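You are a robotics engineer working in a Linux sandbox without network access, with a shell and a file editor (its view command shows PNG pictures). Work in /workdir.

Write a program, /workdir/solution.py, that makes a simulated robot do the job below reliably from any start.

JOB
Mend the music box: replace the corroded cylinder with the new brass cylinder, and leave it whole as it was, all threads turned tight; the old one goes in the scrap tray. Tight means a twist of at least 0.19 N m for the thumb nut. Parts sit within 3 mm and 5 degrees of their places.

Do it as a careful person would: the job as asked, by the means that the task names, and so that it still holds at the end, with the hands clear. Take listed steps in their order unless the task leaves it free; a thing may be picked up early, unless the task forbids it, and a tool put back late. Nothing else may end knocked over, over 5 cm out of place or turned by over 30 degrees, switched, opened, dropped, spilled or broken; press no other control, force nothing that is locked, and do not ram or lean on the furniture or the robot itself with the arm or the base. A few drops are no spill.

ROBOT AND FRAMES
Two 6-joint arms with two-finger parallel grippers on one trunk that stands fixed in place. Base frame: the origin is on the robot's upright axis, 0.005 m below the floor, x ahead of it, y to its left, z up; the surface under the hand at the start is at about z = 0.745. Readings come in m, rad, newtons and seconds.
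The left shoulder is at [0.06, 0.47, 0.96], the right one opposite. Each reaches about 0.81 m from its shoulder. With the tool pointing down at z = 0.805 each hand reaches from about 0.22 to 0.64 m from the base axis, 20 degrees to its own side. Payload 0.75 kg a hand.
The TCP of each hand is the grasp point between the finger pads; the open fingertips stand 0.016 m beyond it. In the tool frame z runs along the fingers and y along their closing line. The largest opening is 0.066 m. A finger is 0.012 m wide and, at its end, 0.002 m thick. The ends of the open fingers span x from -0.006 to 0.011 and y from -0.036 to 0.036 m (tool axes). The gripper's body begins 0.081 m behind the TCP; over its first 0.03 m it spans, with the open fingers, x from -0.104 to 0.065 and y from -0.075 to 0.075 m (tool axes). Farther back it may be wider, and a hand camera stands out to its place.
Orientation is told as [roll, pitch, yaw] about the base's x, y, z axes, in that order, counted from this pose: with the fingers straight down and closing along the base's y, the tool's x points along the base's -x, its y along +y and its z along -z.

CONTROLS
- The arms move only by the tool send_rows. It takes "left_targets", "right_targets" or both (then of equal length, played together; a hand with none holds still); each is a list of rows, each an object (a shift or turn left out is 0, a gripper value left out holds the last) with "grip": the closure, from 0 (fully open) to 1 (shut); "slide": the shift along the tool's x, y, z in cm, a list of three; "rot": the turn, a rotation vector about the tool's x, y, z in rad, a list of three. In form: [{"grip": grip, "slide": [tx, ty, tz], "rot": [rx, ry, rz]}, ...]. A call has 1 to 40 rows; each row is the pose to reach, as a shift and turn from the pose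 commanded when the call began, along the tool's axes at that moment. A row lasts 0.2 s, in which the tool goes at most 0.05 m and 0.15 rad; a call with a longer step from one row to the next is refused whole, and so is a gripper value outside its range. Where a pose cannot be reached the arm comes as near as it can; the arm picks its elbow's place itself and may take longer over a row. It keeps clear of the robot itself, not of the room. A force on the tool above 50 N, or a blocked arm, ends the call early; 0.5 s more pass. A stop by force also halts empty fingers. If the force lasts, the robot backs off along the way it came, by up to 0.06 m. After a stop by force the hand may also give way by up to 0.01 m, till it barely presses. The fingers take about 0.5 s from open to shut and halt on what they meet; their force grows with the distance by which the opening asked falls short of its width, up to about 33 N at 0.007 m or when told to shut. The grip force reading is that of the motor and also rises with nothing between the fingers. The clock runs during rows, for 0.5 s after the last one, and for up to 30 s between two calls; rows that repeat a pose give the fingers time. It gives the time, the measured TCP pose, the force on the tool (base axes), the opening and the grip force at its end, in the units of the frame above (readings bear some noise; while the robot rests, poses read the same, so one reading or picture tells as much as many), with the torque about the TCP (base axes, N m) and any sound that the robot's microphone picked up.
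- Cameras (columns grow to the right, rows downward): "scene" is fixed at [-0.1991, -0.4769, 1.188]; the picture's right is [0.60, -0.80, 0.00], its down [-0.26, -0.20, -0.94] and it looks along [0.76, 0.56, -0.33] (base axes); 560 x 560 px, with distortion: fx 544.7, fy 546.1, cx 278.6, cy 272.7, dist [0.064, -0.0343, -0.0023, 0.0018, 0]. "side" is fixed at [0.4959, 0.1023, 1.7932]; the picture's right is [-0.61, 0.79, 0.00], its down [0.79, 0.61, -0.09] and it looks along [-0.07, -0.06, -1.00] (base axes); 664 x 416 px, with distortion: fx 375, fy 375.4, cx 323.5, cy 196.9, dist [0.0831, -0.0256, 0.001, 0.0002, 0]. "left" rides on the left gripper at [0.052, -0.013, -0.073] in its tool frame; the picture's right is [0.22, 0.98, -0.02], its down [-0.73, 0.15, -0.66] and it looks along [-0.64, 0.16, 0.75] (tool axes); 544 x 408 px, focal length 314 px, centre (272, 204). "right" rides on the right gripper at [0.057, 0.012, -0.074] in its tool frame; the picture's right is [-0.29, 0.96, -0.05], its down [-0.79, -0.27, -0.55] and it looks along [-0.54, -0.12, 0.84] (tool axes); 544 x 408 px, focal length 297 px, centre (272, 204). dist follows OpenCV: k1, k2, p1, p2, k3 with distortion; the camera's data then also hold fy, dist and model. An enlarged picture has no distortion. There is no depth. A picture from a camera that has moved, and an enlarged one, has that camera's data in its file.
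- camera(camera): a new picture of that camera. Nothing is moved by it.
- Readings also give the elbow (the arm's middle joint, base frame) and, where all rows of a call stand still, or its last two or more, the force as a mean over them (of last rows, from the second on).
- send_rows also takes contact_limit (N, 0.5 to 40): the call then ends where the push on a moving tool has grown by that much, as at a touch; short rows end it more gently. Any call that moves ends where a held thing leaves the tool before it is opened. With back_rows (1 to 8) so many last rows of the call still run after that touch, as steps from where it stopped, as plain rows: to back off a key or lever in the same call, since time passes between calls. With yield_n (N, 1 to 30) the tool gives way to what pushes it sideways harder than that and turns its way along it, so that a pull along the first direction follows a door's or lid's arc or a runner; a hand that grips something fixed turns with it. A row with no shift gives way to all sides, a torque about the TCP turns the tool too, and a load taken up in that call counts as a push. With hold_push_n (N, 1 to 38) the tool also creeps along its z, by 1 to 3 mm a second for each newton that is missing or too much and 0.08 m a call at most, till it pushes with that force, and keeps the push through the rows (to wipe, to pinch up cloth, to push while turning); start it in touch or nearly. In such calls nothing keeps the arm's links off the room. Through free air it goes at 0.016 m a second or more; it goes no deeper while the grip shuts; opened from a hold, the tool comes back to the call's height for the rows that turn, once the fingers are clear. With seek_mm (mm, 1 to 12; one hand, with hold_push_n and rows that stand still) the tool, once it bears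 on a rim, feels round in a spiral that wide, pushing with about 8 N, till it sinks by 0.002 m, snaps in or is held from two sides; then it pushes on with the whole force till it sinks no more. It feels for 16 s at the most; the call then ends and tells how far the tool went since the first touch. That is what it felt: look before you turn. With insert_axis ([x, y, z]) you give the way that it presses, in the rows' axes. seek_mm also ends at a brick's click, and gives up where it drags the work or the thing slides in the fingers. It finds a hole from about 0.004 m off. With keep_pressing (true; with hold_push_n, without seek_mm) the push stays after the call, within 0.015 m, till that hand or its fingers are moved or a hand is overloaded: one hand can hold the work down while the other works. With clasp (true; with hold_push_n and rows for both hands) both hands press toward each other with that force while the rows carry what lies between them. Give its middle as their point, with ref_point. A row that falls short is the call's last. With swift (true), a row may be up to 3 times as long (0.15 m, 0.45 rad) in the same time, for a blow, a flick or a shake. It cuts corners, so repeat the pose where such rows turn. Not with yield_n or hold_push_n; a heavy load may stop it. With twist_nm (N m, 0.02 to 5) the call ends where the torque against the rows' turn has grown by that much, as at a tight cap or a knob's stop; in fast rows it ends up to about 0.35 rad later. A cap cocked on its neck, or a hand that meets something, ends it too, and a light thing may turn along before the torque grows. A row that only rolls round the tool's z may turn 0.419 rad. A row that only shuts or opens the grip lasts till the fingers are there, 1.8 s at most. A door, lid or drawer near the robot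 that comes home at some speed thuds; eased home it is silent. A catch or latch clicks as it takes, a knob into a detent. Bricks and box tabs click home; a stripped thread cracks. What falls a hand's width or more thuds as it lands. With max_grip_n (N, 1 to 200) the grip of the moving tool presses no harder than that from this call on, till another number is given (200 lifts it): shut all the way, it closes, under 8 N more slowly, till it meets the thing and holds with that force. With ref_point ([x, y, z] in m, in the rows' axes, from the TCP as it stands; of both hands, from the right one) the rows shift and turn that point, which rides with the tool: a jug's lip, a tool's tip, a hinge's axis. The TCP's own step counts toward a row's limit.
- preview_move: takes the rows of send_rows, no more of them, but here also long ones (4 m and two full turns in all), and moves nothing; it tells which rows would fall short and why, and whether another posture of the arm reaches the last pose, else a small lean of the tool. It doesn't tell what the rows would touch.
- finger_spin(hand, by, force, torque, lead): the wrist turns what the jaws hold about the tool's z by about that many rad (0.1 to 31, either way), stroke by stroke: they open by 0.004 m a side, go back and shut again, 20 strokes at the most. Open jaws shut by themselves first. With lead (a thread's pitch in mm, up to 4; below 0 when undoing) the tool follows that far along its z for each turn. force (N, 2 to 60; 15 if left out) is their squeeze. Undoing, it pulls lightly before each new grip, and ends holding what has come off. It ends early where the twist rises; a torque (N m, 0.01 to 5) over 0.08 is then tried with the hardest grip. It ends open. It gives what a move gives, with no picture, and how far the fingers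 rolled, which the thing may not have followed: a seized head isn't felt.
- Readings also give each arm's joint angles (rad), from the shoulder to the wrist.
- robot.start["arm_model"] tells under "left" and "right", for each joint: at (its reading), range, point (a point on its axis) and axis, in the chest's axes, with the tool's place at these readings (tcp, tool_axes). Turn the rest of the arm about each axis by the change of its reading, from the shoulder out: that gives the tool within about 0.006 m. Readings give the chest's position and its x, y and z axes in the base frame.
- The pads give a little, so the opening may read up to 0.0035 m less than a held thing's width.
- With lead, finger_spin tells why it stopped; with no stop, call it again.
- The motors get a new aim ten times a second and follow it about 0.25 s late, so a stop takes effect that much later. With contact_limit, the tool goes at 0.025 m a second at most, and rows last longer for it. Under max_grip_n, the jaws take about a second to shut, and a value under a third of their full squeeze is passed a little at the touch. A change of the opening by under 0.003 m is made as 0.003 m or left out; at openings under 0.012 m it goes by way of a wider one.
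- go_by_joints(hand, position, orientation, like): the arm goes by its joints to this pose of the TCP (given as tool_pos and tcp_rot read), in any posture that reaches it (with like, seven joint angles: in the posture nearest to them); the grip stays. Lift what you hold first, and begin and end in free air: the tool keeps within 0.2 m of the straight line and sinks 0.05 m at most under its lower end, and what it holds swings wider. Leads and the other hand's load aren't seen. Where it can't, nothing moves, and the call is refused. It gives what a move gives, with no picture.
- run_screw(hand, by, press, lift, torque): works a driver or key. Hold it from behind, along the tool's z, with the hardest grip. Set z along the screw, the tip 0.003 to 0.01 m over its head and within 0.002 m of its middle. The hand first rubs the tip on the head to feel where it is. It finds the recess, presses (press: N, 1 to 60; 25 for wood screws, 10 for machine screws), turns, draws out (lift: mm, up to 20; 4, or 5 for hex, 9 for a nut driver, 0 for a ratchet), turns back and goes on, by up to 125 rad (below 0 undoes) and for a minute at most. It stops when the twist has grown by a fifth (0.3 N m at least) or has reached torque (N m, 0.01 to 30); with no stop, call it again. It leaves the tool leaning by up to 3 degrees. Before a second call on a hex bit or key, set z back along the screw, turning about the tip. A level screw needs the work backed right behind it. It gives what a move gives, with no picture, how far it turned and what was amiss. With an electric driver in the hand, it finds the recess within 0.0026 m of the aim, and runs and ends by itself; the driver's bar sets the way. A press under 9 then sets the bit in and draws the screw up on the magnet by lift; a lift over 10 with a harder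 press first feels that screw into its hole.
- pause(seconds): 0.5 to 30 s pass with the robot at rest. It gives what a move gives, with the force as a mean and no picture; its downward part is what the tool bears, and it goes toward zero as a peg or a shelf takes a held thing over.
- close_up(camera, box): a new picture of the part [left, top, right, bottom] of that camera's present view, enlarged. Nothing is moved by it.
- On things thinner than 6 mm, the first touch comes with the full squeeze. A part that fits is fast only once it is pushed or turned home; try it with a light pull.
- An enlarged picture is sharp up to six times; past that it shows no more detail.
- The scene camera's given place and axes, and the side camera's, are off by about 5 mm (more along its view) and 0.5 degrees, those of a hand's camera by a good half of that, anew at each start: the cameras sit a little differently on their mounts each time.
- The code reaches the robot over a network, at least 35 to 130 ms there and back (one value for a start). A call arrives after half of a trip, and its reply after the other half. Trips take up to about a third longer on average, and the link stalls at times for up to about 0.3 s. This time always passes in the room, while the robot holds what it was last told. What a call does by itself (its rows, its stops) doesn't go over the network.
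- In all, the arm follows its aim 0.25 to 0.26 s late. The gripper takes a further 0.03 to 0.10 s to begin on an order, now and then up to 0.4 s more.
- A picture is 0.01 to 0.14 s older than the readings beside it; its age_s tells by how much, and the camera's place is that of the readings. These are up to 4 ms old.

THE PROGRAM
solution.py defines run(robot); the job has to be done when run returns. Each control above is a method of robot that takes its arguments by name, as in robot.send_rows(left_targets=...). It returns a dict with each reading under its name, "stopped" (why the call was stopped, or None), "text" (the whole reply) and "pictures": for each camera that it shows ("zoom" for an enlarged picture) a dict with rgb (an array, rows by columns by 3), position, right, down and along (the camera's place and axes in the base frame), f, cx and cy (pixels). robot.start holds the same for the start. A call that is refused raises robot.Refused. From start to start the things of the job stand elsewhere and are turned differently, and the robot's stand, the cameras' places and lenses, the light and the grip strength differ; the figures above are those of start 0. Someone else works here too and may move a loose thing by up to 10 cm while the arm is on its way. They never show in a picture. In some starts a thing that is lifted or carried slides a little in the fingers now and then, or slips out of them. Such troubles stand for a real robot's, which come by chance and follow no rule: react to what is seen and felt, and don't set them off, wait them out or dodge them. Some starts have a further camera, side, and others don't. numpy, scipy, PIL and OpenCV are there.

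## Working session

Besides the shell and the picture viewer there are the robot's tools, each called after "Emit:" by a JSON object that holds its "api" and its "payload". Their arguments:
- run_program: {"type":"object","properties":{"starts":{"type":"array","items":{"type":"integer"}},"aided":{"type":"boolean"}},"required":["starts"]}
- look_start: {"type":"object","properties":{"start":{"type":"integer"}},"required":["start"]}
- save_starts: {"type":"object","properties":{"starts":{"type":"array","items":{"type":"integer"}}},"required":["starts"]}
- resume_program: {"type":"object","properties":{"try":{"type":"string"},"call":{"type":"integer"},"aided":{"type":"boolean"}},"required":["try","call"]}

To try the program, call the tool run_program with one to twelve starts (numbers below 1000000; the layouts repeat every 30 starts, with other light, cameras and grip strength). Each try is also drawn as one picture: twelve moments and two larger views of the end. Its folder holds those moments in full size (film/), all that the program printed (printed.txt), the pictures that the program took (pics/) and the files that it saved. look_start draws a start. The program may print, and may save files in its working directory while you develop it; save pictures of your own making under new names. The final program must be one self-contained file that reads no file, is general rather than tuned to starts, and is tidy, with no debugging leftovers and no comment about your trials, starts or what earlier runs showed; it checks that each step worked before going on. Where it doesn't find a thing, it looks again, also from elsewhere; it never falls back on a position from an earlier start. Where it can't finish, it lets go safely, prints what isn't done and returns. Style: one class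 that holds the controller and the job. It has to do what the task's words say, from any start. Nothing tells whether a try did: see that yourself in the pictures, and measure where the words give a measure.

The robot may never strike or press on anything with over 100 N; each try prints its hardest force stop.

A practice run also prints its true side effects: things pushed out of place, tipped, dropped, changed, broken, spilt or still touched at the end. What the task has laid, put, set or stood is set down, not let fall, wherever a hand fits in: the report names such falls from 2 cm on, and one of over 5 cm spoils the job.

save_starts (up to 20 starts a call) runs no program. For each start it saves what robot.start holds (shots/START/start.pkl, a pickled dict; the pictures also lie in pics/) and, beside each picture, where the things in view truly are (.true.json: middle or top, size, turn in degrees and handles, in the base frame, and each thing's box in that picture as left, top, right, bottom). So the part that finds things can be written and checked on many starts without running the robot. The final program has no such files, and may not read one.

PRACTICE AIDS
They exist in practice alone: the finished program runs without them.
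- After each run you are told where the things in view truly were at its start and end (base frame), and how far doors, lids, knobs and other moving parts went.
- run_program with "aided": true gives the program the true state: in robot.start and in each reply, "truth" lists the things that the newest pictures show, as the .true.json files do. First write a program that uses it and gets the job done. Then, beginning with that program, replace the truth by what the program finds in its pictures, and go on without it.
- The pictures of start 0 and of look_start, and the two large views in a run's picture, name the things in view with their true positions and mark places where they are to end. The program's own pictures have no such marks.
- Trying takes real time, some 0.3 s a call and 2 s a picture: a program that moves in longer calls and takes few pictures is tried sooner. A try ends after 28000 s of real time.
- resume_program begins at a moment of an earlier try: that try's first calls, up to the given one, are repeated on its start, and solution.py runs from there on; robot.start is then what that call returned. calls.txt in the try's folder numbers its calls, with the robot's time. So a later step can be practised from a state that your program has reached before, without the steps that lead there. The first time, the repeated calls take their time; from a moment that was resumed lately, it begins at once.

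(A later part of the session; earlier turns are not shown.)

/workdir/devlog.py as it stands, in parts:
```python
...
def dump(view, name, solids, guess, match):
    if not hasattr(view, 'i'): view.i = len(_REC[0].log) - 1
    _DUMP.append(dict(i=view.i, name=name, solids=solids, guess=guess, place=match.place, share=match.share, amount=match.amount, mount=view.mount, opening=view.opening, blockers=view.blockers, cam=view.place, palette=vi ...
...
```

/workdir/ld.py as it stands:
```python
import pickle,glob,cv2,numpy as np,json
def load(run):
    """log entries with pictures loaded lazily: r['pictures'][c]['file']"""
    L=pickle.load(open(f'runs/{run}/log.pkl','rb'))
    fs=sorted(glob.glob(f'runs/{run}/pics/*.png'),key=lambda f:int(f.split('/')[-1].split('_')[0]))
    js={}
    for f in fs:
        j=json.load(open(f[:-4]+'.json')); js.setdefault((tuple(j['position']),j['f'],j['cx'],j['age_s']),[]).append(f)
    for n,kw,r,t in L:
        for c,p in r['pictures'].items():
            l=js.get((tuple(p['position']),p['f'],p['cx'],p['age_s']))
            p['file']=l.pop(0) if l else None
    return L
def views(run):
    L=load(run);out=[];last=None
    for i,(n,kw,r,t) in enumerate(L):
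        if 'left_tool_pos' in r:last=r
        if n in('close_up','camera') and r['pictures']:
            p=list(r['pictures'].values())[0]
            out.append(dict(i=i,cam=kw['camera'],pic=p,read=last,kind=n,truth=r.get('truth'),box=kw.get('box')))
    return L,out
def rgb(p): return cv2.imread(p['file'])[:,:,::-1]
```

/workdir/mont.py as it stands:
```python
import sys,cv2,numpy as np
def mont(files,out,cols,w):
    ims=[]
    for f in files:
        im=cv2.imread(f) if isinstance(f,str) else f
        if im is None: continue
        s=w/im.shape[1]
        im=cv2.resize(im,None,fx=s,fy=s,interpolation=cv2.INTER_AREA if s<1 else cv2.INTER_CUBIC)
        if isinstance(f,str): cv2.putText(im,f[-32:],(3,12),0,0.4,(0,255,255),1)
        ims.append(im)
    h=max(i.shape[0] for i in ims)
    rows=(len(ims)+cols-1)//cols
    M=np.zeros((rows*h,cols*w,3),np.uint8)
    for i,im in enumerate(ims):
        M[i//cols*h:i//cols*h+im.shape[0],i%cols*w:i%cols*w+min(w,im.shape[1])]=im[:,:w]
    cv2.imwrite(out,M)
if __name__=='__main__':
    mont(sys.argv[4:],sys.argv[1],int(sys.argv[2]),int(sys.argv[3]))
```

```bash
cd /workdir && sed -n 481,967p src/c_ctrl.py
```

```text
            beside = seen & (self.room(points) < 0.04)
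            if beside.sum() > 20:
                odd = tone - np.median(tone[beside], 0)
                votes += seen * np.sign(1 - norm(odd / [1.0, 0.12, 0.18], axis=1))
                white |= seen & (tone[:, 0] > 4.95) & (odd[:, 0] > 0.3) & (odd[:, 0] - 2 * odd[:, 2] > 0.6)
        self.bare, self.pale = votes > 0, density(white, 0.03) > 0.45
        dump_map(self, views)  # DBG

    # ------------------------------------------------------------ planning

    def room(self, points, without=None):
        """How far each point is from the things on the table."""
        nearest = np.inf
        for solids, place in self.surroundings(without):
            offsets = apply(inv(place), points)[:, None] - solids[:, :3]
            offsets[..., :2] = abs(offsets[..., :2])
            nearest = np.minimum(nearest, norm(np.maximum(offsets - solids[:, 3:6], 0), axis=2).min(1))
        return nearest

    def strain(self, arm, goal, part, clearance=4 * MM):
        """How awkward a pose of the tool is: infinite if it is out of reach or in the way of things."""
        length = stretch(arm, goal)
        if not 0.22 < length < FULL_STRETCH - 0.01:
            return np.inf
        angles, hand = inverse(arm, goal), apply(goal, HAND)
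        room = min(self.room(hand, part).min(), hand[:, 2].min() - self.table, hand[:, 0].min() - BODY_FRONT)
        margin = min((angles - arm.limits[:, 0]).min(), (arm.limits[:, 1] - angles).min(), angles[4])
        if margin < 0.2 or room < clearance:
            return np.inf
        return ((max(0, length - 0.52) / 0.03) ** 2 + (norm(goal[:2, 2]) / 0.3) ** 2
                + max(0, 0.7 - margin) + max(0, 0.02 - room) / 0.01)

    def grasps(self, part):
        """The ways to hold a part: the tool's pose in its axes, the width, the offset along it."""
        leans = np.arange(0.2, 0.71, 0.1) if part in self.nuts else np.arange(-0.3, 0.61, 0.1)
        return [SimpleNamespace(tool=pinch(np.array(place) * self.scale * MM, spin, lean),
                                width=width * self.scale * MM, along=place[0])
                for place, spin, width in part.holds for lean in leans]

    def turnings(self, arm, part, place):
        """The poses in which a part may as well be at a place, given that it is round."""
        if part is self.bridge:
            return [place]
        if part in self.nuts:
            return [pose(turn(Z * (heading(place[:3, 3] - arm.shoulder) + spin)), place[:3, 3])
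                    for spin in NUT_SPINS]
        across = np.cross(Z, place[:3, 0]) / norm(place[:2, 0])
        place = pose(np.c_[place[:3, 0], across, np.cross(place[:3, 0], across)], place[:3, 3])
        return [place @ pose(turn(X * roll)) for roll in (0, -0.12, 0.12)]

    def easiest(self, arm, part, tool, places):
        """Of these poses of a part, the one that strains least with the tool so in its axes."""
        return min(((self.strain(arm, place @ tool, part) + 0.01 * rank, place)
                    for rank, place in enumerate(places)), key=lambda each: each[0])

    def in_tray(self):
        return [self.tray.pose @ pose(turn(Z * spin), Z * (4 + 15 * self.scale) * MM) for spin in (0, np.pi)]

    def meeting(self, arm, spin):
        """The cylinder's pose where it changes hands, rolled towards this arm."""
        roll = -arm.side * np.sign(np.cos(spin))
        return pose(turn(Z * spin) @ turn(X * roll), [0.33, 0, self.table + 0.2])

    def choose_grasp(self, arm, part, *stops, along=None):
        """The grasp that serves best at all stops, each a list of poses that would do: strain, grasp."""
        return min(((sum(self.easiest(arm, part, grasp.tool, places)[0] for places in stops)
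                     + abs(grasp.along) / 20 + grasp.width / 0.03, grasp)
                    for grasp in self.grasps(part) if along in (None, grasp.along)), key=lambda each: each[0])

    def plan(self, part, targets):
        """How to get a part to one of the targets: a list of (arm, grasp), and where the hands meet."""
        def there(arm, places):
            return [each for place in places for each in self.turnings(arm, part, place)]

        plans = []
        for arm in self.arms:
            strain, grasp = self.choose_grasp(arm, part, there(arm, [self.where(part)]), there(arm, targets))
            plans.append((strain, [(arm, grasp)], None))
        if part.holds is CYLINDER_HOLDS and min(plan[0] for plan in plans) > 12:
            for giver, taker in (self.arms, self.arms[::-1]):
                for spin, along in lattice([0, np.pi], [-19, 19]):
                    give = self.choose_grasp(giver, part, there(giver, [self.where(part)]),
                                             [self.meeting(giver, spin)], along=along)
                    take = self.choose_grasp(taker, part, there(taker, targets),
                                             [self.meeting(taker, spin)], along=-along)
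                    plans.append((give[0] + take[0] - 8, [(giver, give[1]), (taker, take[1])], spin))
        strain, hands, spin = min(plans, key=lambda plan: plan[0])
        print('plan', part.name, '%.1f' % strain, [(a.name, g.along, round(g.width * 1e3), F(gap(pose(POINTING_DOWN), g.tool))) for a, g in hands], spin)  # DBG
        if strain == np.inf:
            raise Trouble(f"the {part.name} is out of reach")
        return hands, spin

    def beyond_things(self, points):
        """How far points lie outside the ground among and behind the things, where no edge of the table is."""
        corners = np.concatenate([apply(place, lattice(*np.transpose(bounds(solids))))
                                  for solids, place in self.surroundings()])[:, :2]
        sides = ConvexHull(np.r_[corners, corners + [0.3, 0]]).equations
        return (points[..., :2] @ sides[:, :2].T + sides[:, 2]).max(-1, initial=0)

    def resting_place(self, arm, part, tool):
        """A pose on bare table, clear of everything and not tried before, in which the arm can lay a part down."""
        low, high = bounds(self.solids(part))
        outline = lattice(*(np.linspace(a, b, int((b - a) / 0.02) + 2) for a, b in zip(low[:2], high[:2])), [0])
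        clear, far = (distance_transform_edt(np.pad(cells.reshape(GRID_SHAPE), 1), GRID_STEP)[1:-1, 1:-1]
                      for cells in (self.bare, ~self.pale))

        def at(field, points):
            return map_coordinates(field, np.moveaxis(points[..., :2] - TABLE_GRID[0], -1, 0) / GRID_STEP, order=1)

        spots = np.c_[TABLE_GRID, np.full(len(TABLE_GRID), self.table - low[2])][clear.ravel() > 0.03]
        spins = NUT_SPINS if part in self.nuts else np.arange(0, 6.2, np.pi / 8)
        places = np.array([pose(turn(Z * (heading(spot - arm.shoulder) + spin)), spot)
                           for spot in spots for spin in spins]).reshape(-1, 4, 4)
        places = places[[0.3 < stretch(arm, place @ tool) < EASY_STRETCH for place in places]]
        feet = outline @ places[:, :3, :3].transpose(0, 2, 1) + places[:, None, :3, 3]
        edge = np.minimum(at(clear, feet).min(1), at(far, (places @ tool)[:, :3, 3]) - 0.08)
        merit = (np.minimum(edge, 0.05) - 0.6 * self.beyond_things(feet).max(1)
                 - 0.08 * norm(places[:, :3, 3] - self.box_pose()[:3, 3], axis=1))
        for index in np.argsort(-merit):
            goal = places[index] @ tool
            if (edge[index] > 0.015 and self.room(feet[index], part).min() > min(edge[index], 0.045) - 0.005
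                    and self.strain(arm, goal, part, 0.018) < np.inf):
                print('rest', part.name, places[index][:3, 3], 'edge %.3f' % edge[index])  # DBG
                self.bare &= norm(TABLE_GRID - places[index][:2, 3], axis=1) > GRID_STEP
                return places[index]
        raise Trouble(f"there is no room to lay the {part.name} down")

    # ------------------------------------------------------------ handling

    def close_on(self, arm, part, width):
        self.grip(arm, 0)
        print('   grip %.1f of %.1f' % (self.opening(arm) / MM, width / MM))  # DBG
        if not -4 * MM < self.opening(arm) - width < 2.5 * MM:
            raise Trouble(f"the fingers missed the {part.name}")
        arm.held_width = self.opening(arm)

    def let_go(self, arm):
        self.relax(arm)
        self.grip(arm, arm.held_width + 0.016)

    def check_load(self, arm, view, wide=True):
        """Make sure of the load and measure how it lies in the fingers."""
        doubt = [3 * MM] * 3 + [0.08] * 3 if wide else [MM, MM, 2 * MM] + [0.04] * 3
        if self.opening(arm) < arm.held_width - 5 * MM or not self.see(view, arm.load, doubt, wide, least=0.25):
            raise Trouble(f"the {arm.load.name} has slipped")

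    def pick(self, part, arm, grasp):
        def goal():
            return self.easiest(arm, part, grasp.tool, self.turnings(arm, part, self.where(part)))[1] @ grasp.tool

        print('pick', part.name)  # DBG
        self.fly(arm, shift(0.035 * Z) @ goal(), grasp.width + 0.018)
        for height in (0.004, 0):
            view = self.look(arm)
            if part.seated:
                self.see_box(view)
            if not self.see(view, part, [(0.7 if part.seated else 3) * MM] * 3 + [0.01] * 3, not part.seated):
                raise Trouble(f"the {part.name} isn't where it was")
            if height:
                self.travel(arm, shift(height * Z) @ goal(), 0.006)
        self.settle(arm, goal())
        self.close_on(arm, part, grasp.width)
        self.reassign(part, arm)
        part.pose[1, 3] = inv(grasp.tool)[1, 3]
        self.travel(arm, shift(0.03 * Z) @ self.tool_pose(arm), 0.003)
        self.check_load(arm, self.look(arm))

    def hand_over(self, giver, taker, grasp, spin):
        def goal():
            place, wanted = self.where(part), self.meeting(taker, spin)
            return place @ pose(turn(X * gap(np.eye(4), inv(place) @ wanted)[3])) @ grasp.tool

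        part = giver.load
        print('hand over', part.name)  # DBG
        self.fly(giver, self.meeting(giver, spin) @ inv(part.pose))
        self.relax(giver)
        self.check_load(giver, self.look(giver))
        self.fly(taker, goal() @ shift([0.04, 0, -0.1]), FULL_OPENING, alone=False)
        for doubt, back in ((0.012, 0.04), (0.004, 0.004), (0.002, 0)):
            if not self.see(self.look(taker), part, [doubt] * 3 + [0.001, 4 * doubt, 4 * doubt], wide=doubt > 0.01):
                raise Trouble(f"the {taker.name} hand doesn't see the {part.name}")
            if back:
                self.travel(taker, goal() @ shift(-back * Z), 0.008, grasp.width + 0.02)
        self.settle(taker, goal())
        rolled = goal() @ inv(grasp.tool)
        self.close_on(taker, part, grasp.width)
        self.reassign(part, taker)
        part.pose = inv(self.tool_pose(taker)) @ rolled
        part.pose[1, 3] = 0
        self.let_go(giver)
        self.travel(giver, self.tool_pose(giver) @ shift(-0.09 * Z), 0.01)
        self.park(giver)
        self.check_load(taker, self.look(taker))

    def set_down(self, arm, place):
        """Lay the load on the table or in the tray."""
        part = arm.load
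        print('set down', part.name)  # DBG
        self.fly(arm, shift(0.04 * Z) @ place @ inv(part.pose))
        self.check_load(arm, self.look(arm))
        goal = place @ inv(part.pose)
        self.travel(arm, shift(0.014 * Z) @ goal, 0.006)
        if not self.lower(arm, shift(-0.012 * Z) @ goal) or self.height(arm) > goal[2, 3] + 0.009:
            raise Trouble(f"the {part.name} doesn't come to rest where it should")
        print('   rests', F(gap(place, self.where(part))))  # DBG
        self.reassign(part)
        part.pose = levelled(part.pose)
        self.let_go(arm)
        self.travel(arm, shift(0.035 * Z) @ self.tool_pose(arm), 0.006)

    def fit(self, arm):
        """Put the load in its seat, feeling round for it if it lands on the rim."""
        part = arm.load
        print('fit', part.name)  # DBG
        clear, home, slack = np.multiply((19, 5, 3.5) if part in self.nuts else (25, 0, 7) if part is self.bridge
                                         else (14, 0, 3), self.scale * MM)
        turning = inv(self.seat_pose(part)) @ self.easiest(
            arm, part, inv(part.pose), self.turnings(arm, part, self.seat_pose(part)))[1]

        def goal(height, aside=(0, 0)):
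            return self.seat_pose(part) @ shift([*aside, height]) @ turning @ inv(part.pose)

        def watch(wide=False):
            view = self.look(arm)
            self.see_box(view)
            self.check_load(arm, view, wide)

        self.fly(arm, goal(clear + 0.02))
        watch(wide=True)
        for peck in range(14):
            aside = slack / 5 * np.sqrt(max(0, peck - 1)) * np.array([np.cos(2.4 * peck), np.sin(2.4 * peck)])
            self.travel(arm, goal(clear, aside), 0.004)
            watch()
            self.settle(arm, goal(clear, aside), 0.5 * MM)
            self.lower(arm, goal(home - 0.6 * slack, aside))
            self.relax(arm)
            watch()
            error = gap(np.eye(4), inv(self.seat_pose(part)) @ self.where(part) @ inv(turning))
            print('!  peck' if peck else '   peck', part.name, peck, F(error))  # DBG
            if error[2] < home + slack and norm(error[:2]) < slack:
                break
        else:
            raise Trouble(f"the {part.name} doesn't go into its seat")
        self.reassign(part, seated=True)
        part.pose = shift(Z * home)
        self.let_go(arm)
        self.travel(arm, shift(0.03 * Z) @ self.tool_pose(arm), 0.006)

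    def fetch(self, part, targets):
        """Get a part into a hand that reaches one of the targets, and tell which."""
        if not self.bearer(part):
            part.route = self.plan(part, targets)
            self.pick(part, *part.route[0][0])
        (taker, grasp), spin = part.route[0][-1], part.route[1]
        if self.bearer(part) is not taker:
            self.hand_over(self.bearer(part), taker, grasp, spin)
        return taker

    # ------------------------------------------------------------ turning the nuts

    def plan_strokes(self, nut):
        """Which arm turns a nut, at what lean, and how far its hand can swing to either side."""
        home = self.seat_pose(nut)
        arm = self.nearest_arm(home)
        plans = [SimpleNamespace(arm=arm, nut=nut, home=home, lean=lean) for lean in np.arange(0.2, 0.71, 0.05)]
        for plan in plans:
            plan.swing = max([0] + [spin for spin in np.arange(0.1, 2.0, 0.05)
                                    if stretch(arm, self.on_nut(plan, spin)) < LONG_STRETCH])
        plan = max(plans, key=lambda plan: plan.swing - 0.6 * plan.lean)
        print('strokes', nut.name, arm.name, 'lean %.2f swing %.2f' % (plan.lean, plan.swing))  # DBG
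        if plan.swing < 0.3:
            raise Trouble(f"the {nut.name} is out of reach")
        return plan

    def on_nut(self, plan, spin, height=0.0):
        place = apply(self.seat_pose(plan.nut), Z * (plan.nut.pose[2, 3] + 12 * self.scale * MM + height))
        return pinch(place, heading(place - plan.arm.shoulder) + spin, plan.lean)

    def swing_to(self, plan, spin, offset, pace):
        """Swing the leaning hand round the nut's axis, off its place by offset(spin)."""
        spins = np.linspace(plan.spin, spin, max(2, int(np.ceil(abs(spin - plan.spin) / pace))) + 1)
        self.follow(plan.arm, [shift(offset(each)) @ self.on_nut(plan, each) for each in spins[1:]])
        plan.spin = spin

    def see_nut(self, plan):
        """Measure how high the nut stands on its stud."""
        view = self.look(plan.arm)
        self.see_box(view)
        if not self.see(view, plan.nut, [0.3 * MM, 0.3 * MM, 4 * MM] + [0.001] * 3):
            raise Trouble(f"the {plan.nut.name} isn't on its stud")
        plan.nut.pose = shift(Z * plan.nut.pose[2, 3])
        return plan.nut.pose[2, 3]

    def reach_round(self, plan, spin):
        self.fly(plan.arm, self.on_nut(plan, spin, 0.035), 0.044)
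        self.see_nut(plan)
        self.travel(plan.arm, self.on_nut(plan, spin, 3 * MM), 0.006)
        plan.spin = spin

    def regrip(self, plan, spin):
        """Swing the open hand back and take the nut anew.  Tells how high it stands."""
        self.swing_to(plan, spin, lambda _: 2 * MM * Z, 0.12)
        height = self.see_nut(plan)
        self.settle(plan.arm, self.on_nut(plan, spin), 0.9 * MM)
        self.close_on(plan.arm, plan.nut, NUT_HOLDS[0][2] * self.scale * MM)
        plan.start, plan.level = spin, self.height(plan.arm) - self.on_nut(plan, spin)[2, 3]
        return height

    def twist(self, plan, by, press):
        """Turn the held nut, bearing down on it.  Tells the torque against that.

        Strokes drag the box a little, so each is bent slightly towards where the box first stood.
        """
        strayed = (plan.home - self.seat_pose(plan.nut))[:3, 3] * [1, 1, 0]
        bend = strayed / max(2, norm(strayed) / (2 * MM)) / (2 * plan.swing)
        self.swing_to(plan, plan.spin + by, lambda spin: Z * (plan.level - press) + bend * abs(spin - plan.start), 0.08)
        torque = -np.sign(by) * self.reading(plan.arm, "wrist_torque")[2]
        print('      twist %.2f %.2f' % (plan.spin, torque), 'fz %.0f w %.1f' % (self.reading(plan.arm, 'contact_force')[2], self.opening(plan.arm) / MM), F(gap(self.tool_pose(plan.arm), self.on_nut(plan, plan.spin))))  # DBG
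        return torque

    def unscrew(self, nut):
        """Turn a nut anticlockwise until it climbs no more."""
        plan, heights = self.plan_strokes(nut), []
        self.reach_round(plan, -plan.swing)
        idle = int(np.ceil(1.3 * np.pi / plan.swing))
        while len(heights) <= idle or heights[-1] - heights[-1 - idle] > 0.5 * MM or heights[-1] < 2.5 * MM:
            if len(heights) * plan.swing > 12 * np.pi:
                raise Trouble(f"the {nut.name} doesn't come off")
            heights.append(self.regrip(plan, -plan.swing))
            if len(heights) == 1:
                while plan.spin < plan.swing - 0.1 and (self.twist(plan, 0.08, 6 * MM) > 0.12
                                                        or plan.spin < 0.2 - plan.swing):
                    pass
            self.twist(plan, plan.swing - plan.spin, MM)
            self.let_go(plan.arm)
        print('   heights', (np.array(heights) / MM).round(1))  # DBG

    def tighten(self, plan, drag):
        """Turn a nut that bears in small steps, from further grips if the pads slip.  Tells the torque reached."""
        reached = 0
        for start in (0.3, 0.15, 0):
            self.regrip(plan, start)
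            before = 0
            while plan.spin > start - 0.29 and reached < TIGHT:
                torque = self.twist(plan, -0.05, 5 * MM) - drag
                reached, before = max(reached, (before + torque) / 2), torque
            self.let_go(plan.arm)
            print('!  tight', plan.nut.name[:5], 'drag %.2f reached %.2f height %.1f' % (drag, reached, plan.nut.pose[2, 3] / MM))  # DBG
            if not SNUG / 2 < reached < TIGHT:
                break
        return reached

    def screw_down(self, nut):
        """Run a nut down its stud until it bears, then turn it tight."""
        plan, torques = self.plan_strokes(nut), [0]
        self.reach_round(plan, plan.swing)
        for _ in range(int(9 * np.pi / plan.swing)):
            self.regrip(plan, plan.swing)
            bears = False
            while plan.spin > 0.1 - plan.swing and not bears:
                torques.append(self.twist(plan, -min(0.2, plan.spin + plan.swing), 1.5 * MM))
                drag = np.clip(np.median(torques), 0, 0.08)
                bears = torques[-1] > drag + SNUG
            self.let_go(plan.arm)
            reached = self.tighten(plan, drag) if bears else 0
            if reached > SNUG:
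                nut.tight = reached > ENOUGH
                return

    # ------------------------------------------------------------ the steps, and how to tell that they are done

    def take_off(self, part):
        if not self.bearer(part):
            if part in self.nuts and part.seated:
                self.unscrew(part)
            self.map_table(self.survey())
        arm = self.fetch(part, [self.where(part)])
        self.set_down(arm, self.resting_place(arm, part, inv(part.pose)))

    def is_off(self, part):
        place = self.where(part)
        return not self.bearer(part) and place[2, 3] < self.table + 0.015

    def scrap(self, part):
        arm = self.fetch(part, self.in_tray())
        self.locate(self.tray, arm)
        places = [each for place in self.in_tray() for each in self.turnings(arm, part, place)]
        self.set_down(arm, self.easiest(arm, part, inv(part.pose), places)[1])

    def is_scrapped(self, part):
        self.locate(self.tray)
        ends = apply(inv(self.tray.pose) @ self.where(part), np.outer(SIDES, 0.06 * X))
        return not self.bearer(part) and (abs(ends) < [0.1, 0.05, 0.032]).all()

    def put_in(self, part):
        self.fit(self.fetch(part, [self.seat_pose(part)]))

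    def is_in(self, part):
        ends = np.outer(SIDES, 0.07 * X) * (part not in self.nuts)
        print('   is_in', part.name, part.seated, F(gap(np.eye(4), part.pose)))  # DBG
        return part.seated and norm((apply(part.pose, ends) - ends) * [1, 1, 0.75], axis=1).max() < 3 * MM

    def fasten(self, nut):
        if not nut.seated:
            self.put_in(nut)
        self.screw_down(nut)

    def is_fast(self, nut):
        return nut.tight and self.is_in(nut)

    # ------------------------------------------------------------ the job

    def get_clear(self, arm):
        """After trouble: note a lost load, draw the hand back and park it anew, so that its aim is known again."""
        part = arm.load
        if part and self.opening(arm) < arm.held_width - 5 * MM:
            self.reassign(part, seated=True)
            if norm(part.pose[:2, 3]) < 0.01:
                part.pose = shift(Z * 5 * MM * (part in self.nuts))
            else:
                self.reassign(part)
        if not arm.load:
            self.grip(arm, max(self.opening(arm), arm.held_width) + 0.016)
        if self.height(arm) < self.table + 0.25:
            back = Z if arm.load else -arm.command[:3, 2]
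            self.send(arm, [reachable(arm, shift(0.06 * back) @ arm.command, FULL_STRETCH - 0.01)], rows_each=10)
        arm.parked = False
        self.park(arm)

    def get_ready(self):
        """Make up for whatever is missing before a step: clear hands, cameras, the things' places."""
        for arm in sorted(self.arms, key=lambda arm: arm.load is not None):
            if self.troubled:
                self.get_clear(arm)
        self.troubled = False
        for arm in self.arms:
            if not arm.calibrated:
                self.park(arm)
                self.calibrate_camera(arm)
        if not self.box_found:
            self.find_box()
        for thing in self.things:
            if thing.pose is None:
                self.locate(thing)

    def achieve(self, act, is_done, part):
        """Work at a step until a fresh look shows that it is done.  Tells whether it is."""
        for _ in range(7):
            try:
                self.get_ready()
                self.locate(part)
                if is_done(part):
                    return True
                print('STEP', act.__name__, part.name, '@', len(self.robot.log))  # DBG
                act(part)
            except (Trouble, self.robot.Refused) as trouble:
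                print(f"Trouble: {trouble}")
                print('!  @', len(self.robot.log), act.__name__, part.name)  # DBG
                self.troubled = True
        return False

    def withdraw(self):
        """Lay down what a hand still holds, and park both arms."""
        for arm in 3 * self.arms:
            try:
                if self.troubled:
                    self.get_clear(arm)
                if arm.load:
                    self.set_down(arm, self.resting_place(arm, arm.load, inv(arm.load.pose)))
                self.park(arm)
            except (Trouble, self.robot.Refused):
                self.troubled = True

    def repair(self):
        steps = [(self.take_off, self.is_off, part) for part in (*self.nuts, self.bridge)]
        steps += [(self.scrap, self.is_scrapped, self.old)]
        steps += [(self.put_in, self.is_in, part) for part in (self.new, self.bridge)]
        steps += [(self.fasten, self.is_fast, nut) for nut in self.nuts]
        while steps and self.achieve(*steps[0]):
            del steps[0]
        self.withdraw()
        for act, _, part in steps:
            print(f"Not done: {act.__name__.replace('_', ' ')} the {part.name}")


def run(robot):
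    MusicBoxRepair(robot).repair()
```

```bash
cd /workdir && ls runs | tail -40 && ls runs/016_start66 && cat runs/016_start66/printed.txt && cat dr.py && cat e12.py
```

```text
012_start37
012_start38
012_start39
013_start13
013_start3
014_start34
014_start37
014_start42
015_start35
015_start37
015_start40
015_start41
015_start44
015_start45
015_start46
015_start47
015_start48
015_start49
016_start60
016_start61
016_start62
016_start63
016_start64
016_start65
016_start66
016_start67
016_start68
016_start69
016_start70
016_start71
017_start72
017_start73
017_start74
017_start75
017_start76
017_start77
017_start78
017_start79
017_start90
017_start91
calls.txt
dump.pkl
film
film.png
jl_left.pkl
jl_right.pkl
log.pkl
out.txt
pics
printed.txt
solution.py
Trouble: stopped in row 6 (left hand): the held thing left the tool; the commanded pose is now the measured one
!  @ 673 scrap corroded cylinder
Trouble: stopped in row 7 (left hand): the held thing left the tool; the commanded pose is now the measured one
!  @ 698 scrap corroded cylinder
Trouble: the brass cylinder isn't where it was
!  @ 804 put_in brass cylinder
!  tight left  drag 0.05 reached 0.27 height 0.0 13
!  tight right drag 0.04 reached 0.17 height 0.1 12
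!  tight right drag 0.08 reached 0.27 height -0.4 12
real 2998 s, cpu 205 s, calls 1655
import os,pickle,sys
from core import *
from ld import *
from mont import mont
NAMES={'left thumb nut':'thumb nut','right thumb nut':'thumb nut','bridge':'bearing bridge'}
def drops():
    if os.path.exists('v/drops.pkl'): return pickle.load(open('v/drops.pkl','rb'))
    out=[]
    for run in sorted(r for r in os.listdir('runs') if r[:3]=='017'):
        L=load(run);prev=None
        for d in pickle.load(open(f'runs/{run}/dump.pkl','rb')):
            if d['name']!='drop': continue
            d['run']=run;d['pics']=[list(L[i][2]['pictures'].values())[0] for i in d['idx']];d['start']=L[0][2]
            T={}
            for i in d['idx']:
                for t in L[i][2]['truth']:
                    k=t['name']
                    if k=='thumb nut':
                        while k in T and norm(np.subtract(T[k]['centre'],t['centre']))>0.02:k+='+'
                    T[k]=t
            d['T']=T;n=NAMES.get(d['part'],d['part']);c=[t for t in T.values() if t['name']==n]
            if d['part'][0]=='l':
                b=T['music box'];s=apply(pose(turn(Z*np.radians(b['yaw'])),b['centre']),[.071,.027,.04]);c=[t for t in c if norm(t['centre']-s)>0.015]
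                prev=c[0]['centre'] if c else [9,9,9]
            if d['part'][0]=='r': c=[t for t in c if norm(np.subtract(t['centre'],prev))>0.015]
            d['truth']=c[0] if c else None;out.append(d)
    pickle.dump(out,open('v/drops.pkl','wb'));return out
def dviews(d):
    vs=[]
    for p,(place,mount,op) in zip(d['pics'],d['views']):
        im=rgb(p);v=make_view({**p,'rgb':im},mount,op,d['palette']);v.place=place;v.rgb=im;vs.append(v)
    return vs
if __name__=='__main__':
    ims=[]
    for k,d in enumerate(drops()):
        t=d['truth'];tb=d['est'][26]
        if not t: print(k,d['run'][-2:],d['part'][:5],'not seen');continue
        vs=dviews(d);see=[in_sight(v,apply(v.place,[t['centre']]))[0] for v in vs]
        print(k,d['run'][-2:],d['part'][:5],'from h%3.0f'%((d['at'][2]-tb)*1e3),'away %3.0f'%(norm((t['centre']-d['at'])[:2])*1e3),'h%3.0f'%((t['centre'][2]-tb)*1e3),'tilt',t['tilt'],''.join('.x'[int(s)] for s in see))
        if any(see):
            v=vs[see.index(True)];c=project(v,apply(v.place,t['centre']));r=50 if 'nut' in d['part'] else 130
            im=cv2.resize(cv2.getRectSubPix(np.ascontiguousarray(v.rgb[:,:,::-1]),(2*r,2*r),tuple(map(float,c))),(200,200),interpolation=cv2.INTER_CUBIC);cv2.putText(im,str(k),(3,18),0,0.6,(0,255,255),2);ims.append(im)
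    mont(ims,'v/a.png',10,180)

_INJECT=[1,15,99]
def run(robot):
    j=MusicBoxRepair(robot)
    j.get_ready();j.map_table(j.survey())
    for part in (*j.nuts,j.bridge,j.old,j.new):
        try:
            j.get_ready();j.locate(part)
            if part in j.nuts: j.unscrew(part)
            if part is j.new: j.put_in(part)
            elif part is j.old: j.scrap(part)
            else:
                arm=j.fetch(part,[j.where(part)]);j.set_down(arm,j.resting_place(arm,part,inv(part.pose)))
        except Trouble as t:
            if 'INJ' not in str(t): print('Trouble',t)
            j.troubled=True
        try:
            j.get_ready()
            c=j.where(part)[:3,3].copy();c0=c.copy();c[2]=j.table+0.03;arm=j.nearest_arm(shift(c))
            views=[];idx=[]
            for spin in(-0.7,0.7):
                views.append(j.overlook(arm,c,0.26,heading(c-arm.shoulder)+spin));idx.append(len(robot.log)-1)
            n=len(robot.log);views+=j.survey();idx+=[i for i in range(n,len(robot.log)) if robot.log[i][0]=='camera']
            _DUMP.append(dict(i=-1,name='drop',part=part.name,at=c0,idx=idx,views=[(v.place,v.mount,v.opening) for v in views],est=j.estimate.copy(),palette=j.palette.copy(),things=[(t.pose,t.seated,t.model) for t in j.things]))
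            if part is not j.new: part.seated,part.pose=False,shift([2,0,0])
        except Trouble as t: print('Trouble',t);j.troubled=True
```

```bash
cd /workdir && grep -n "Trouble\|STEP\|BOX LOST\|sighting\|Not done" runs/016_start64/out.txt | head -80; cat ov.py; cat ld.py
```

```text
15:   sighting 4.72 [576.7 -185.8 722.0|-0.9 -0.1 -113.1]
41:   sighting 3.54 [479.3 -379.7 765.2|-0.2 -1.3 -75.4]
42:   sighting 0.85 [429.8 -577.4 759.5|0.0 0.1 -9.8]
43:   sighting 0.73 [493.0 -412.0 759.2|0.7 -0.8 -75.6]
44:   sighting 0.58 [461.0 -586.0 755.2|-0.1 -0.0 171.6]
54:   sighting 3.06 [504.9 179.3 742.4|2.2 -1.8 -125.2]
55:   sighting 1.26 [482.4 158.3 745.4|-0.4 -0.2 -125.3]
56:   sighting 1.01 [400.5 463.6 764.3|0.2 -0.5 -99.4]
57:   sighting 0.92 [366.6 309.6 749.4|-0.5 -0.4 -108.7]
63:STEP take_off left thumb nut @ 117
288:STEP take_off right thumb nut @ 474
405:STEP take_off bridge @ 674
446:STEP scrap corroded cylinder @ 737
492:STEP put_in brass cylinder @ 803
528:STEP put_in bridge @ 850
777:Trouble: the bridge doesn't go into its seat
780:STEP put_in bridge @ 1104
975:Trouble: the bridge doesn't go into its seat
978:STEP put_in bridge @ 1302
1003:   BOX LOST q 0.37 n 43
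1004:Trouble: the music box isn't where it was
1012:   sighting 4.66 [561.9 -171.7 741.6|0.9 -0.4 -112.6]
1013:   sighting 1.00 [534.2 -160.2 739.1|1.5 0.1 69.0]
1033:STEP put_in bridge @ 1374
1058:   BOX LOST q 0.38 n 49
1059:Trouble: the music box isn't where it was
1067:   sighting 2.18 [562.5 -172.1 739.3|1.3 -0.6 -112.5]
1068:   sighting 0.78 [532.5 -160.0 739.3|0.2 1.1 -111.1]
1069:   sighting 0.27 [254.4 329.9 736.5|-0.4 1.9 -98.4]
1089:STEP put_in bridge @ 1442
1128:   BOX LOST q 0.41 n 42
1129:Trouble: the music box isn't where it was
1137:   sighting 4.35 [561.8 -173.5 739.2|1.1 -0.9 -113.3]
1138:   sighting 0.74 [522.5 -178.9 748.9|0.4 0.4 66.5]
1158:STEP put_in bridge @ 1530
1183:   BOX LOST q 0.39 n 40
1184:Trouble: the music box isn't where it was
1192:   sighting 1.45 [572.1 -170.9 729.1|2.9 -0.6 -112.5]
1193:   sighting 0.55 [537.3 -160.7 732.1|3.2 -1.2 68.3]
1194:   sighting 0.26 [777.6 -48.9 745.9|-0.1 0.2 55.2]
1196:   BOX LOST q 0.41 n 175
1197:Trouble: the music box isn't where it was
1199:Not done: put in the bridge
1200:Not done: fasten the left thumb nut
1201:Not done: fasten the right thumb nut
"""ov.py run out cols w idx...   overlay of dumped alignments (idx = call numbers); 'list' lists them"""
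import sys,pickle
from core import *
from ld import *
from mont import mont
def dview(L,d):
    n,kw,r,t=L[d['i']];p=list(r['pictures'].values())[0]
    im=rgb(p);v=make_view({**p,'rgb':im},d['mount'],d['opening'],d.get('palette',tones(COLOURS)));v.blockers=d['blockers'];v.place=d['cam'];v.rgb=im;v.truth=r.get('truth')
    return v
def draw(im,v,solids,place,col,s):
    pts=visible_edges(v,place,solids)[0]
    for x,y in project(v,apply(place,pts)): cv2.circle(im,(int((x+.5)*s*4),int((y+.5)*s*4)),4,col,-1,cv2.LINE_AA,2)
def over(L,D,i,s=2,guess=True):
    im=None;txt=str(i)
    for d in D:
        if d['i']!=i: continue
        v=dview(L,d)
        if im is None: im=cv2.resize(v.rgb[:,:,::-1],None,fx=s,fy=s,interpolation=cv2.INTER_CUBIC)
        if guess: draw(im,v,d['solids'],d['guess'],(0,0,255),s)
        draw(im,v,d['solids'],d['place'],(0,255,0) if d['name']=='box' else (255,255,0),s)
        txt+=' %s %.2f/%d'%(d['name'][:6],d['share'],d['amount'])
    if im is None:
        im=cv2.resize(rgb(list(L[i][2]['pictures'].values())[0])[:,:,::-1],None,fx=s,fy=s)
    cv2.putText(im,txt,(5,25),0,0.8,(0,255,255),2)
    return im
if __name__=='__main__':
    run=sys.argv[1];L=load(run);D=pickle.load(open(f'runs/{run}/dump.pkl','rb'))
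    if sys.argv[2]=='list':
        print(' '.join('%d:%s%.2f'%(d['i'],d['name'][:3],d['share']) for d in D if d['i']>=0 and d['name']!='box'))
    else: mont([over(L,D,int(i),guess=False) for i in sys.argv[5:]],sys.argv[2],int(sys.argv[3]),int(sys.argv[4]))
import pickle,glob,cv2,numpy as np,json
def load(run):
    """log entries with pictures loaded lazily: r['pictures'][c]['file']"""
    L=pickle.load(open(f'runs/{run}/log.pkl','rb'))
    fs=sorted(glob.glob(f'runs/{run}/pics/*.png'),key=lambda f:int(f.split('/')[-1].split('_')[0]))
    js={}
    for f in fs:
        j=json.load(open(f[:-4]+'.json')); js.setdefault((tuple(j['position']),j['f'],j['cx'],j['age_s']),[]).append(f)
    for n,kw,r,t in L:
        for c,p in r['pictures'].items():
            l=js.get((tuple(p['position']),p['f'],p['cx'],p['age_s']))
            p['file']=l.pop(0) if l else None
    return L
def views(run):
    L=load(run);out=[];last=None
    for i,(n,kw,r,t) in enumerate(L):
        if 'left_tool_pos' in r:last=r
        if n in('close_up','camera') and r['pictures']:
            p=list(r['pictures'].values())[0]
            out.append(dict(i=i,cam=kw['camera'],pic=p,read=last,kind=n,truth=r.get('truth'),box=kw.get('box')))
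    return L,out
def rgb(p): return cv2.imread(p['file'])[:,:,::-1]
```

```bash
cd /workdir && export OMP_NUM_THREADS=1 OPENBLAS_NUM_THREADS=1 && grep -h "^plan bridge" runs/016_start*/out.txt | head -40; sed -n 528,600p runs/016_start64/out.txt | grep -v "lower\|   T " ; sed -n 995,1004p runs/016_start64/out.txt; python3 - <<'E'
import pickle
D=pickle.load(open('runs/016_start64/dump.pkl','rb'))
print(' '.join('%d:%s%.2f'%(d['i'],d['name'][:3],d['share']) for d in D if 840<d['i']<900 or 1300<d['i']<1380))
E
```

```text
plan bridge 9.2 [('left', 0, 9, '[-5.8 40.3 23.6|0.0 -34.4 0.0]')] None
plan bridge 7.4 [('left', 0, 9, '[-4.3 40.4 24.1|0.0 -28.6 0.0]')] None
plan bridge 0.6 [('right', 0, 9, '[-3.6 43.4 24.9|0.0 0.0 180.0]')] None
plan bridge 0.6 [('right', 0, 9, '[-3.6 43.4 24.9|0.0 0.0 180.0]')] None
plan bridge 1.1 [('right', 0, 9, '[-2.0 43.6 25.2|9.0 -0.0 179.8]')] None
plan bridge 1.1 [('right', 0, 9, '[-2.0 43.6 25.2|9.0 -0.0 179.8]')] None
plan bridge 1.2 [('right', 0, 9, '[5.1 43.6 24.5|0.0 5.7 0.0]')] None
plan bridge 4.9 [('right', 0, 8, '[8.0 38.7 22.1|0.0 17.2 0.0]')] None
plan bridge 4.9 [('right', 0, 8, '[8.0 38.7 22.1|0.0 17.2 0.0]')] None
plan bridge 7.9 [('right', 0, 9, '[4.3 40.3 24.1|44.5 -0.0 174.4]')] None
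plan bridge 7.1 [('right', 0, 9, '[4.3 40.4 24.1|44.5 -0.0 174.4]')] None
plan bridge 0.3 [('right', 0, 9, '[-3.6 41.7 24.5|0.0 0.0 180.0]')] None
plan bridge 0.6 [('right', 0, 9, '[-3.6 41.7 24.6|0.0 0.0 180.0]')] None
plan bridge 4.1 [('left', 0, 8, '[-8.0 38.5 22.1|-26.9 0.0 178.0]')] None
plan bridge 3.9 [('left', 0, 8, '[-8.0 38.6 22.1|-26.9 0.0 178.0]')] None
plan bridge 3.9 [('right', 0, 8, '[8.0 39.1 22.2|0.0 17.2 0.0]')] None
plan bridge 4.1 [('right', 0, 8, '[8.0 39.0 22.2|0.0 17.2 0.0]')] None
plan bridge inf [('left', 0, 8, '[8.0 39.0 22.2|0.0 17.2 0.0]')] None
plan bridge inf [('left', 0, 8, '[8.0 39.0 22.2|0.0 17.2 0.0]')] None
plan bridge inf [('left', 0, 8, '[8.0 39.0 22.2|0.0 17.2 0.0]')] None
plan bridge inf [('left', 0, 8, '[8.0 39.0 22.2|0.0 17.2 0.0]')] None
plan bridge inf [('left', 0, 8, '[8.0 39.0 22.2|0.0 17.2 0.0]')] None
plan bridge inf [('left', 0, 8, '[8.0 39.0 22.2|0.0 17.2 0.0]')] None
plan bridge 2.6 [('right', 0, 36, '[0.0 39.6 24.4|9.0 -9.0 89.7]')] None
plan bridge 3.8 [('right', 0, 36, '[0.0 39.6 24.4|9.0 -9.0 89.7]')] None
plan bridge 2.2 [('right', 0, 9, '[6.6 43.3 23.9|0.0 11.5 0.0]')] None
plan bridge 2.0 [('right', 0, 9, '[-2.0 43.3 25.2|9.0 -0.0 179.8]')] None
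plan bridge 2.5 [('right', 0, 10, '[-5.1 44.5 24.7|-9.0 0.0 179.8]')] None
plan bridge 2.0 [('right', 0, 10, '[-3.6 44.6 25.2|0.0 0.0 180.0]')] None
plan bridge 6.1 [('left', 0, 9, '[-4.3 43.5 24.8|0.0 -28.6 0.0]')] None
plan bridge 6.6 [('left', 0, 9, '[-4.3 43.5 24.8|0.0 -28.6 0.0]')] None
STEP put_in bridge @ 850
plan bridge 7.1 [('right', 0, 9, '[4.3 40.4 24.1|44.5 -0.0 174.4]')] None
pick bridge
   see bridge q 0.61 n 83 [-3.0 0.0 -0.0|0.2 -0.0 0.1]
   see bridge q 0.62 n 80 [-1.1 0.5 -1.2|0.1 0.1 -0.0]
   settle 4 [0.3 -0.6 -5.9|0.2 0.2 -0.4] -> [-0.5 -0.4 0.2|0.1 0.6 -0.3]
   grip 8.1 of 8.7
   see bridge q 0.55 n 34 [-1.9 1.2 -2.0|0.5 1.0 -0.1]
fit bridge
   learn right q 0.64 n 127 [-0.5 -0.6 1.8|-0.7 -0.3 0.8] chi 2.3 [ 0.5684 -0.1634  0.7395 -1.9278  0.9725] 
   see bridge q 0.60 n 36 [0.7 -0.7 1.3|-1.6 -1.2 0.4]
   learn right q 0.63 n 110 [0.9 -1.1 0.4|-0.8 -0.1 -0.3] chi 1.7 [ 0.5682 -0.1641  0.7396 -1.9299  0.9725] 
   see bridge q 0.64 n 39 [0.1 -0.1 0.3|-0.5 -0.1 0.1]
   settle 6 [0.9 -1.7 3.9|-0.1 -0.9 -0.3] -> [0.0 0.7 -1.0|0.7 0.1 -0.4]
   learn right q 0.64 n 114 [-0.1 -0.9 -0.1|-0.6 -0.0 -0.1] chi 1.3 [ 0.5684 -0.1641  0.7397 -1.9293  0.9726] 
   see bridge q 0.65 n 39 [0.0 -0.0 0.3|-0.4 -0.2 0.2]
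   peck bridge 0 [-2.3 1.2 16.3|-0.2 0.4 -0.3]
   learn right q 0.64 n 118 [0.1 -0.8 0.1|-0.8 -0.1 -0.2] chi 1.6 [ 0.5687 -0.1643  0.7398 -1.9301  0.9726] 
   see bridge q 0.63 n 38 [0.0 -0.0 0.3|-0.3 0.0 0.1]
   settle 7 [2.1 1.7 5.9|0.2 -0.9 0.2] -> [-0.4 -0.5 -1.0|0.4 -0.2 -0.1]
   learn right q 0.64 n 114 [-0.1 -0.9 -0.0|-0.6 -0.1 -0.0] chi 1.4 [ 0.5688 -0.1642  0.7398 -1.9284  0.9727] 
   see bridge q 0.66 n 40 [0.0 -0.0 0.0|0.0 -0.0 -0.0]
!  peck bridge 1 [-2.3 1.1 16.2|0.3 0.6 -0.1]
   learn right q 0.63 n 118 [0.1 -1.3 0.1|-0.7 -0.1 -0.1] chi 1.4 [ 0.5685 -0.1642  0.7399 -1.9291  0.9728] 
   see bridge q 0.62 n 38 [0.0 -0.0 0.1|-0.0 -0.0 0.0]
   settle 3 [0.7 0.6 4.0|0.3 -0.4 -0.1] -> [-0.1 0.2 0.3|0.3 -0.3 -0.4]
   learn right q 0.62 n 112 [0.2 -0.8 -0.2|-0.6 -0.1 0.1] chi 1.3 [ 0.5687 -0.1644  0.7399 -1.9256  0.9729] 
   see bridge q 0.66 n 40 [0.0 -0.0 0.1|-0.1 -0.1 0.0]
!  peck bridge 2 [-1.8 0.4 16.2|0.2 0.6 -0.3]
   learn right q 0.62 n 116 [0.3 -1.4 0.1|-0.7 -0.1 -0.2] chi 1.4 [ 0.5684 -0.1644  0.74   -1.9263  0.973 ] 
   see bridge q 0.63 n 38 [0.0 -0.0 0.1|-0.0 -0.0 0.0]
   settle 2 [1.9 1.2 5.3|0.2 -0.6 -0.1] -> [0.0 0.4 0.4|0.2 -0.5 0.0]
   learn right q 0.63 n 113 [-0.4 -0.5 0.1|-0.6 0.0 -0.1] chi 1.3 [ 0.5689 -0.1643  0.74   -1.9256  0.973 ] 
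   see bridge q 0.63 n 38 [0.0 -0.0 0.1|-0.1 -0.2 -0.0]
!  peck bridge 3 [-1.0 2.4 16.7|0.0 0.4 -0.3]
      lower [0.7 -1.1 -4.7|0.0 -0.4 0.0] held 0.0 [-2.6 -0.2  2.6]
      lower [0.4 -1.4 -3.0|-0.1 -0.1 -0.1] held 0.0 [-3.4 -1.   2.3]
      lower [0.2 -1.4 -2.7|-0.3 -0.2 -0.1] held 2.2 [-3.1  0.   4.4]
      lower [-0.6 -1.2 -2.0|-0.7 -0.2 0.7] held 4.1 [ 0.7 -0.4  5.4]
      lower [-0.6 -1.2 -1.9|-0.7 -0.2 0.7] held 6.0 [-6.3 -1.1  6.4]
      lower [-0.7 -1.2 -1.7|-0.7 -0.2 0.7] held 7.8 [-0.8  0.1  7.7]
      lower [-0.6 -1.1 -1.6|-0.5 -0.4 0.5] held 9.3 [-7.6 -0.4  9.1]
   T music(562,-182,784 y-114 t0) brass(562,-182,806 y-114 t0) beari(579,-190,819 y-114 t0) thumb(590,-375,750 y-156 t0) thumb(444,-124,750 y-156 t0) corro(513,174,759 y-126 t117)
   BOX LOST q 0.37 n 43
Trouble: the music box isn't where it was
845:box0.64 845:bra0.58 849:bri0.63 854:bri0.61 856:bri0.62 863:bri0.55 867:box0.64 867:bri0.60 869:box0.63 869:bri0.64 882:box0.64 882:bri0.65 884:box0.64 884:bri0.63 1305:box0.64 1305:bri0.53 1307:box0.54 1307:bri0.58 1330:box0.37 1355:box0.66 1358:box0.67 1361:box0.66 1366:box0.62 1369:box0.57 1373:box0.58 1379:box0.61 1379:bri0.56
```

```bash
cd /workdir && export OMP_NUM_THREADS=1 OPENBLAS_NUM_THREADS=1 && python3 ov.py 016_start64 v/a.png 3 660 854 856 863 869 1307 1330
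```

```text
(no output)
```

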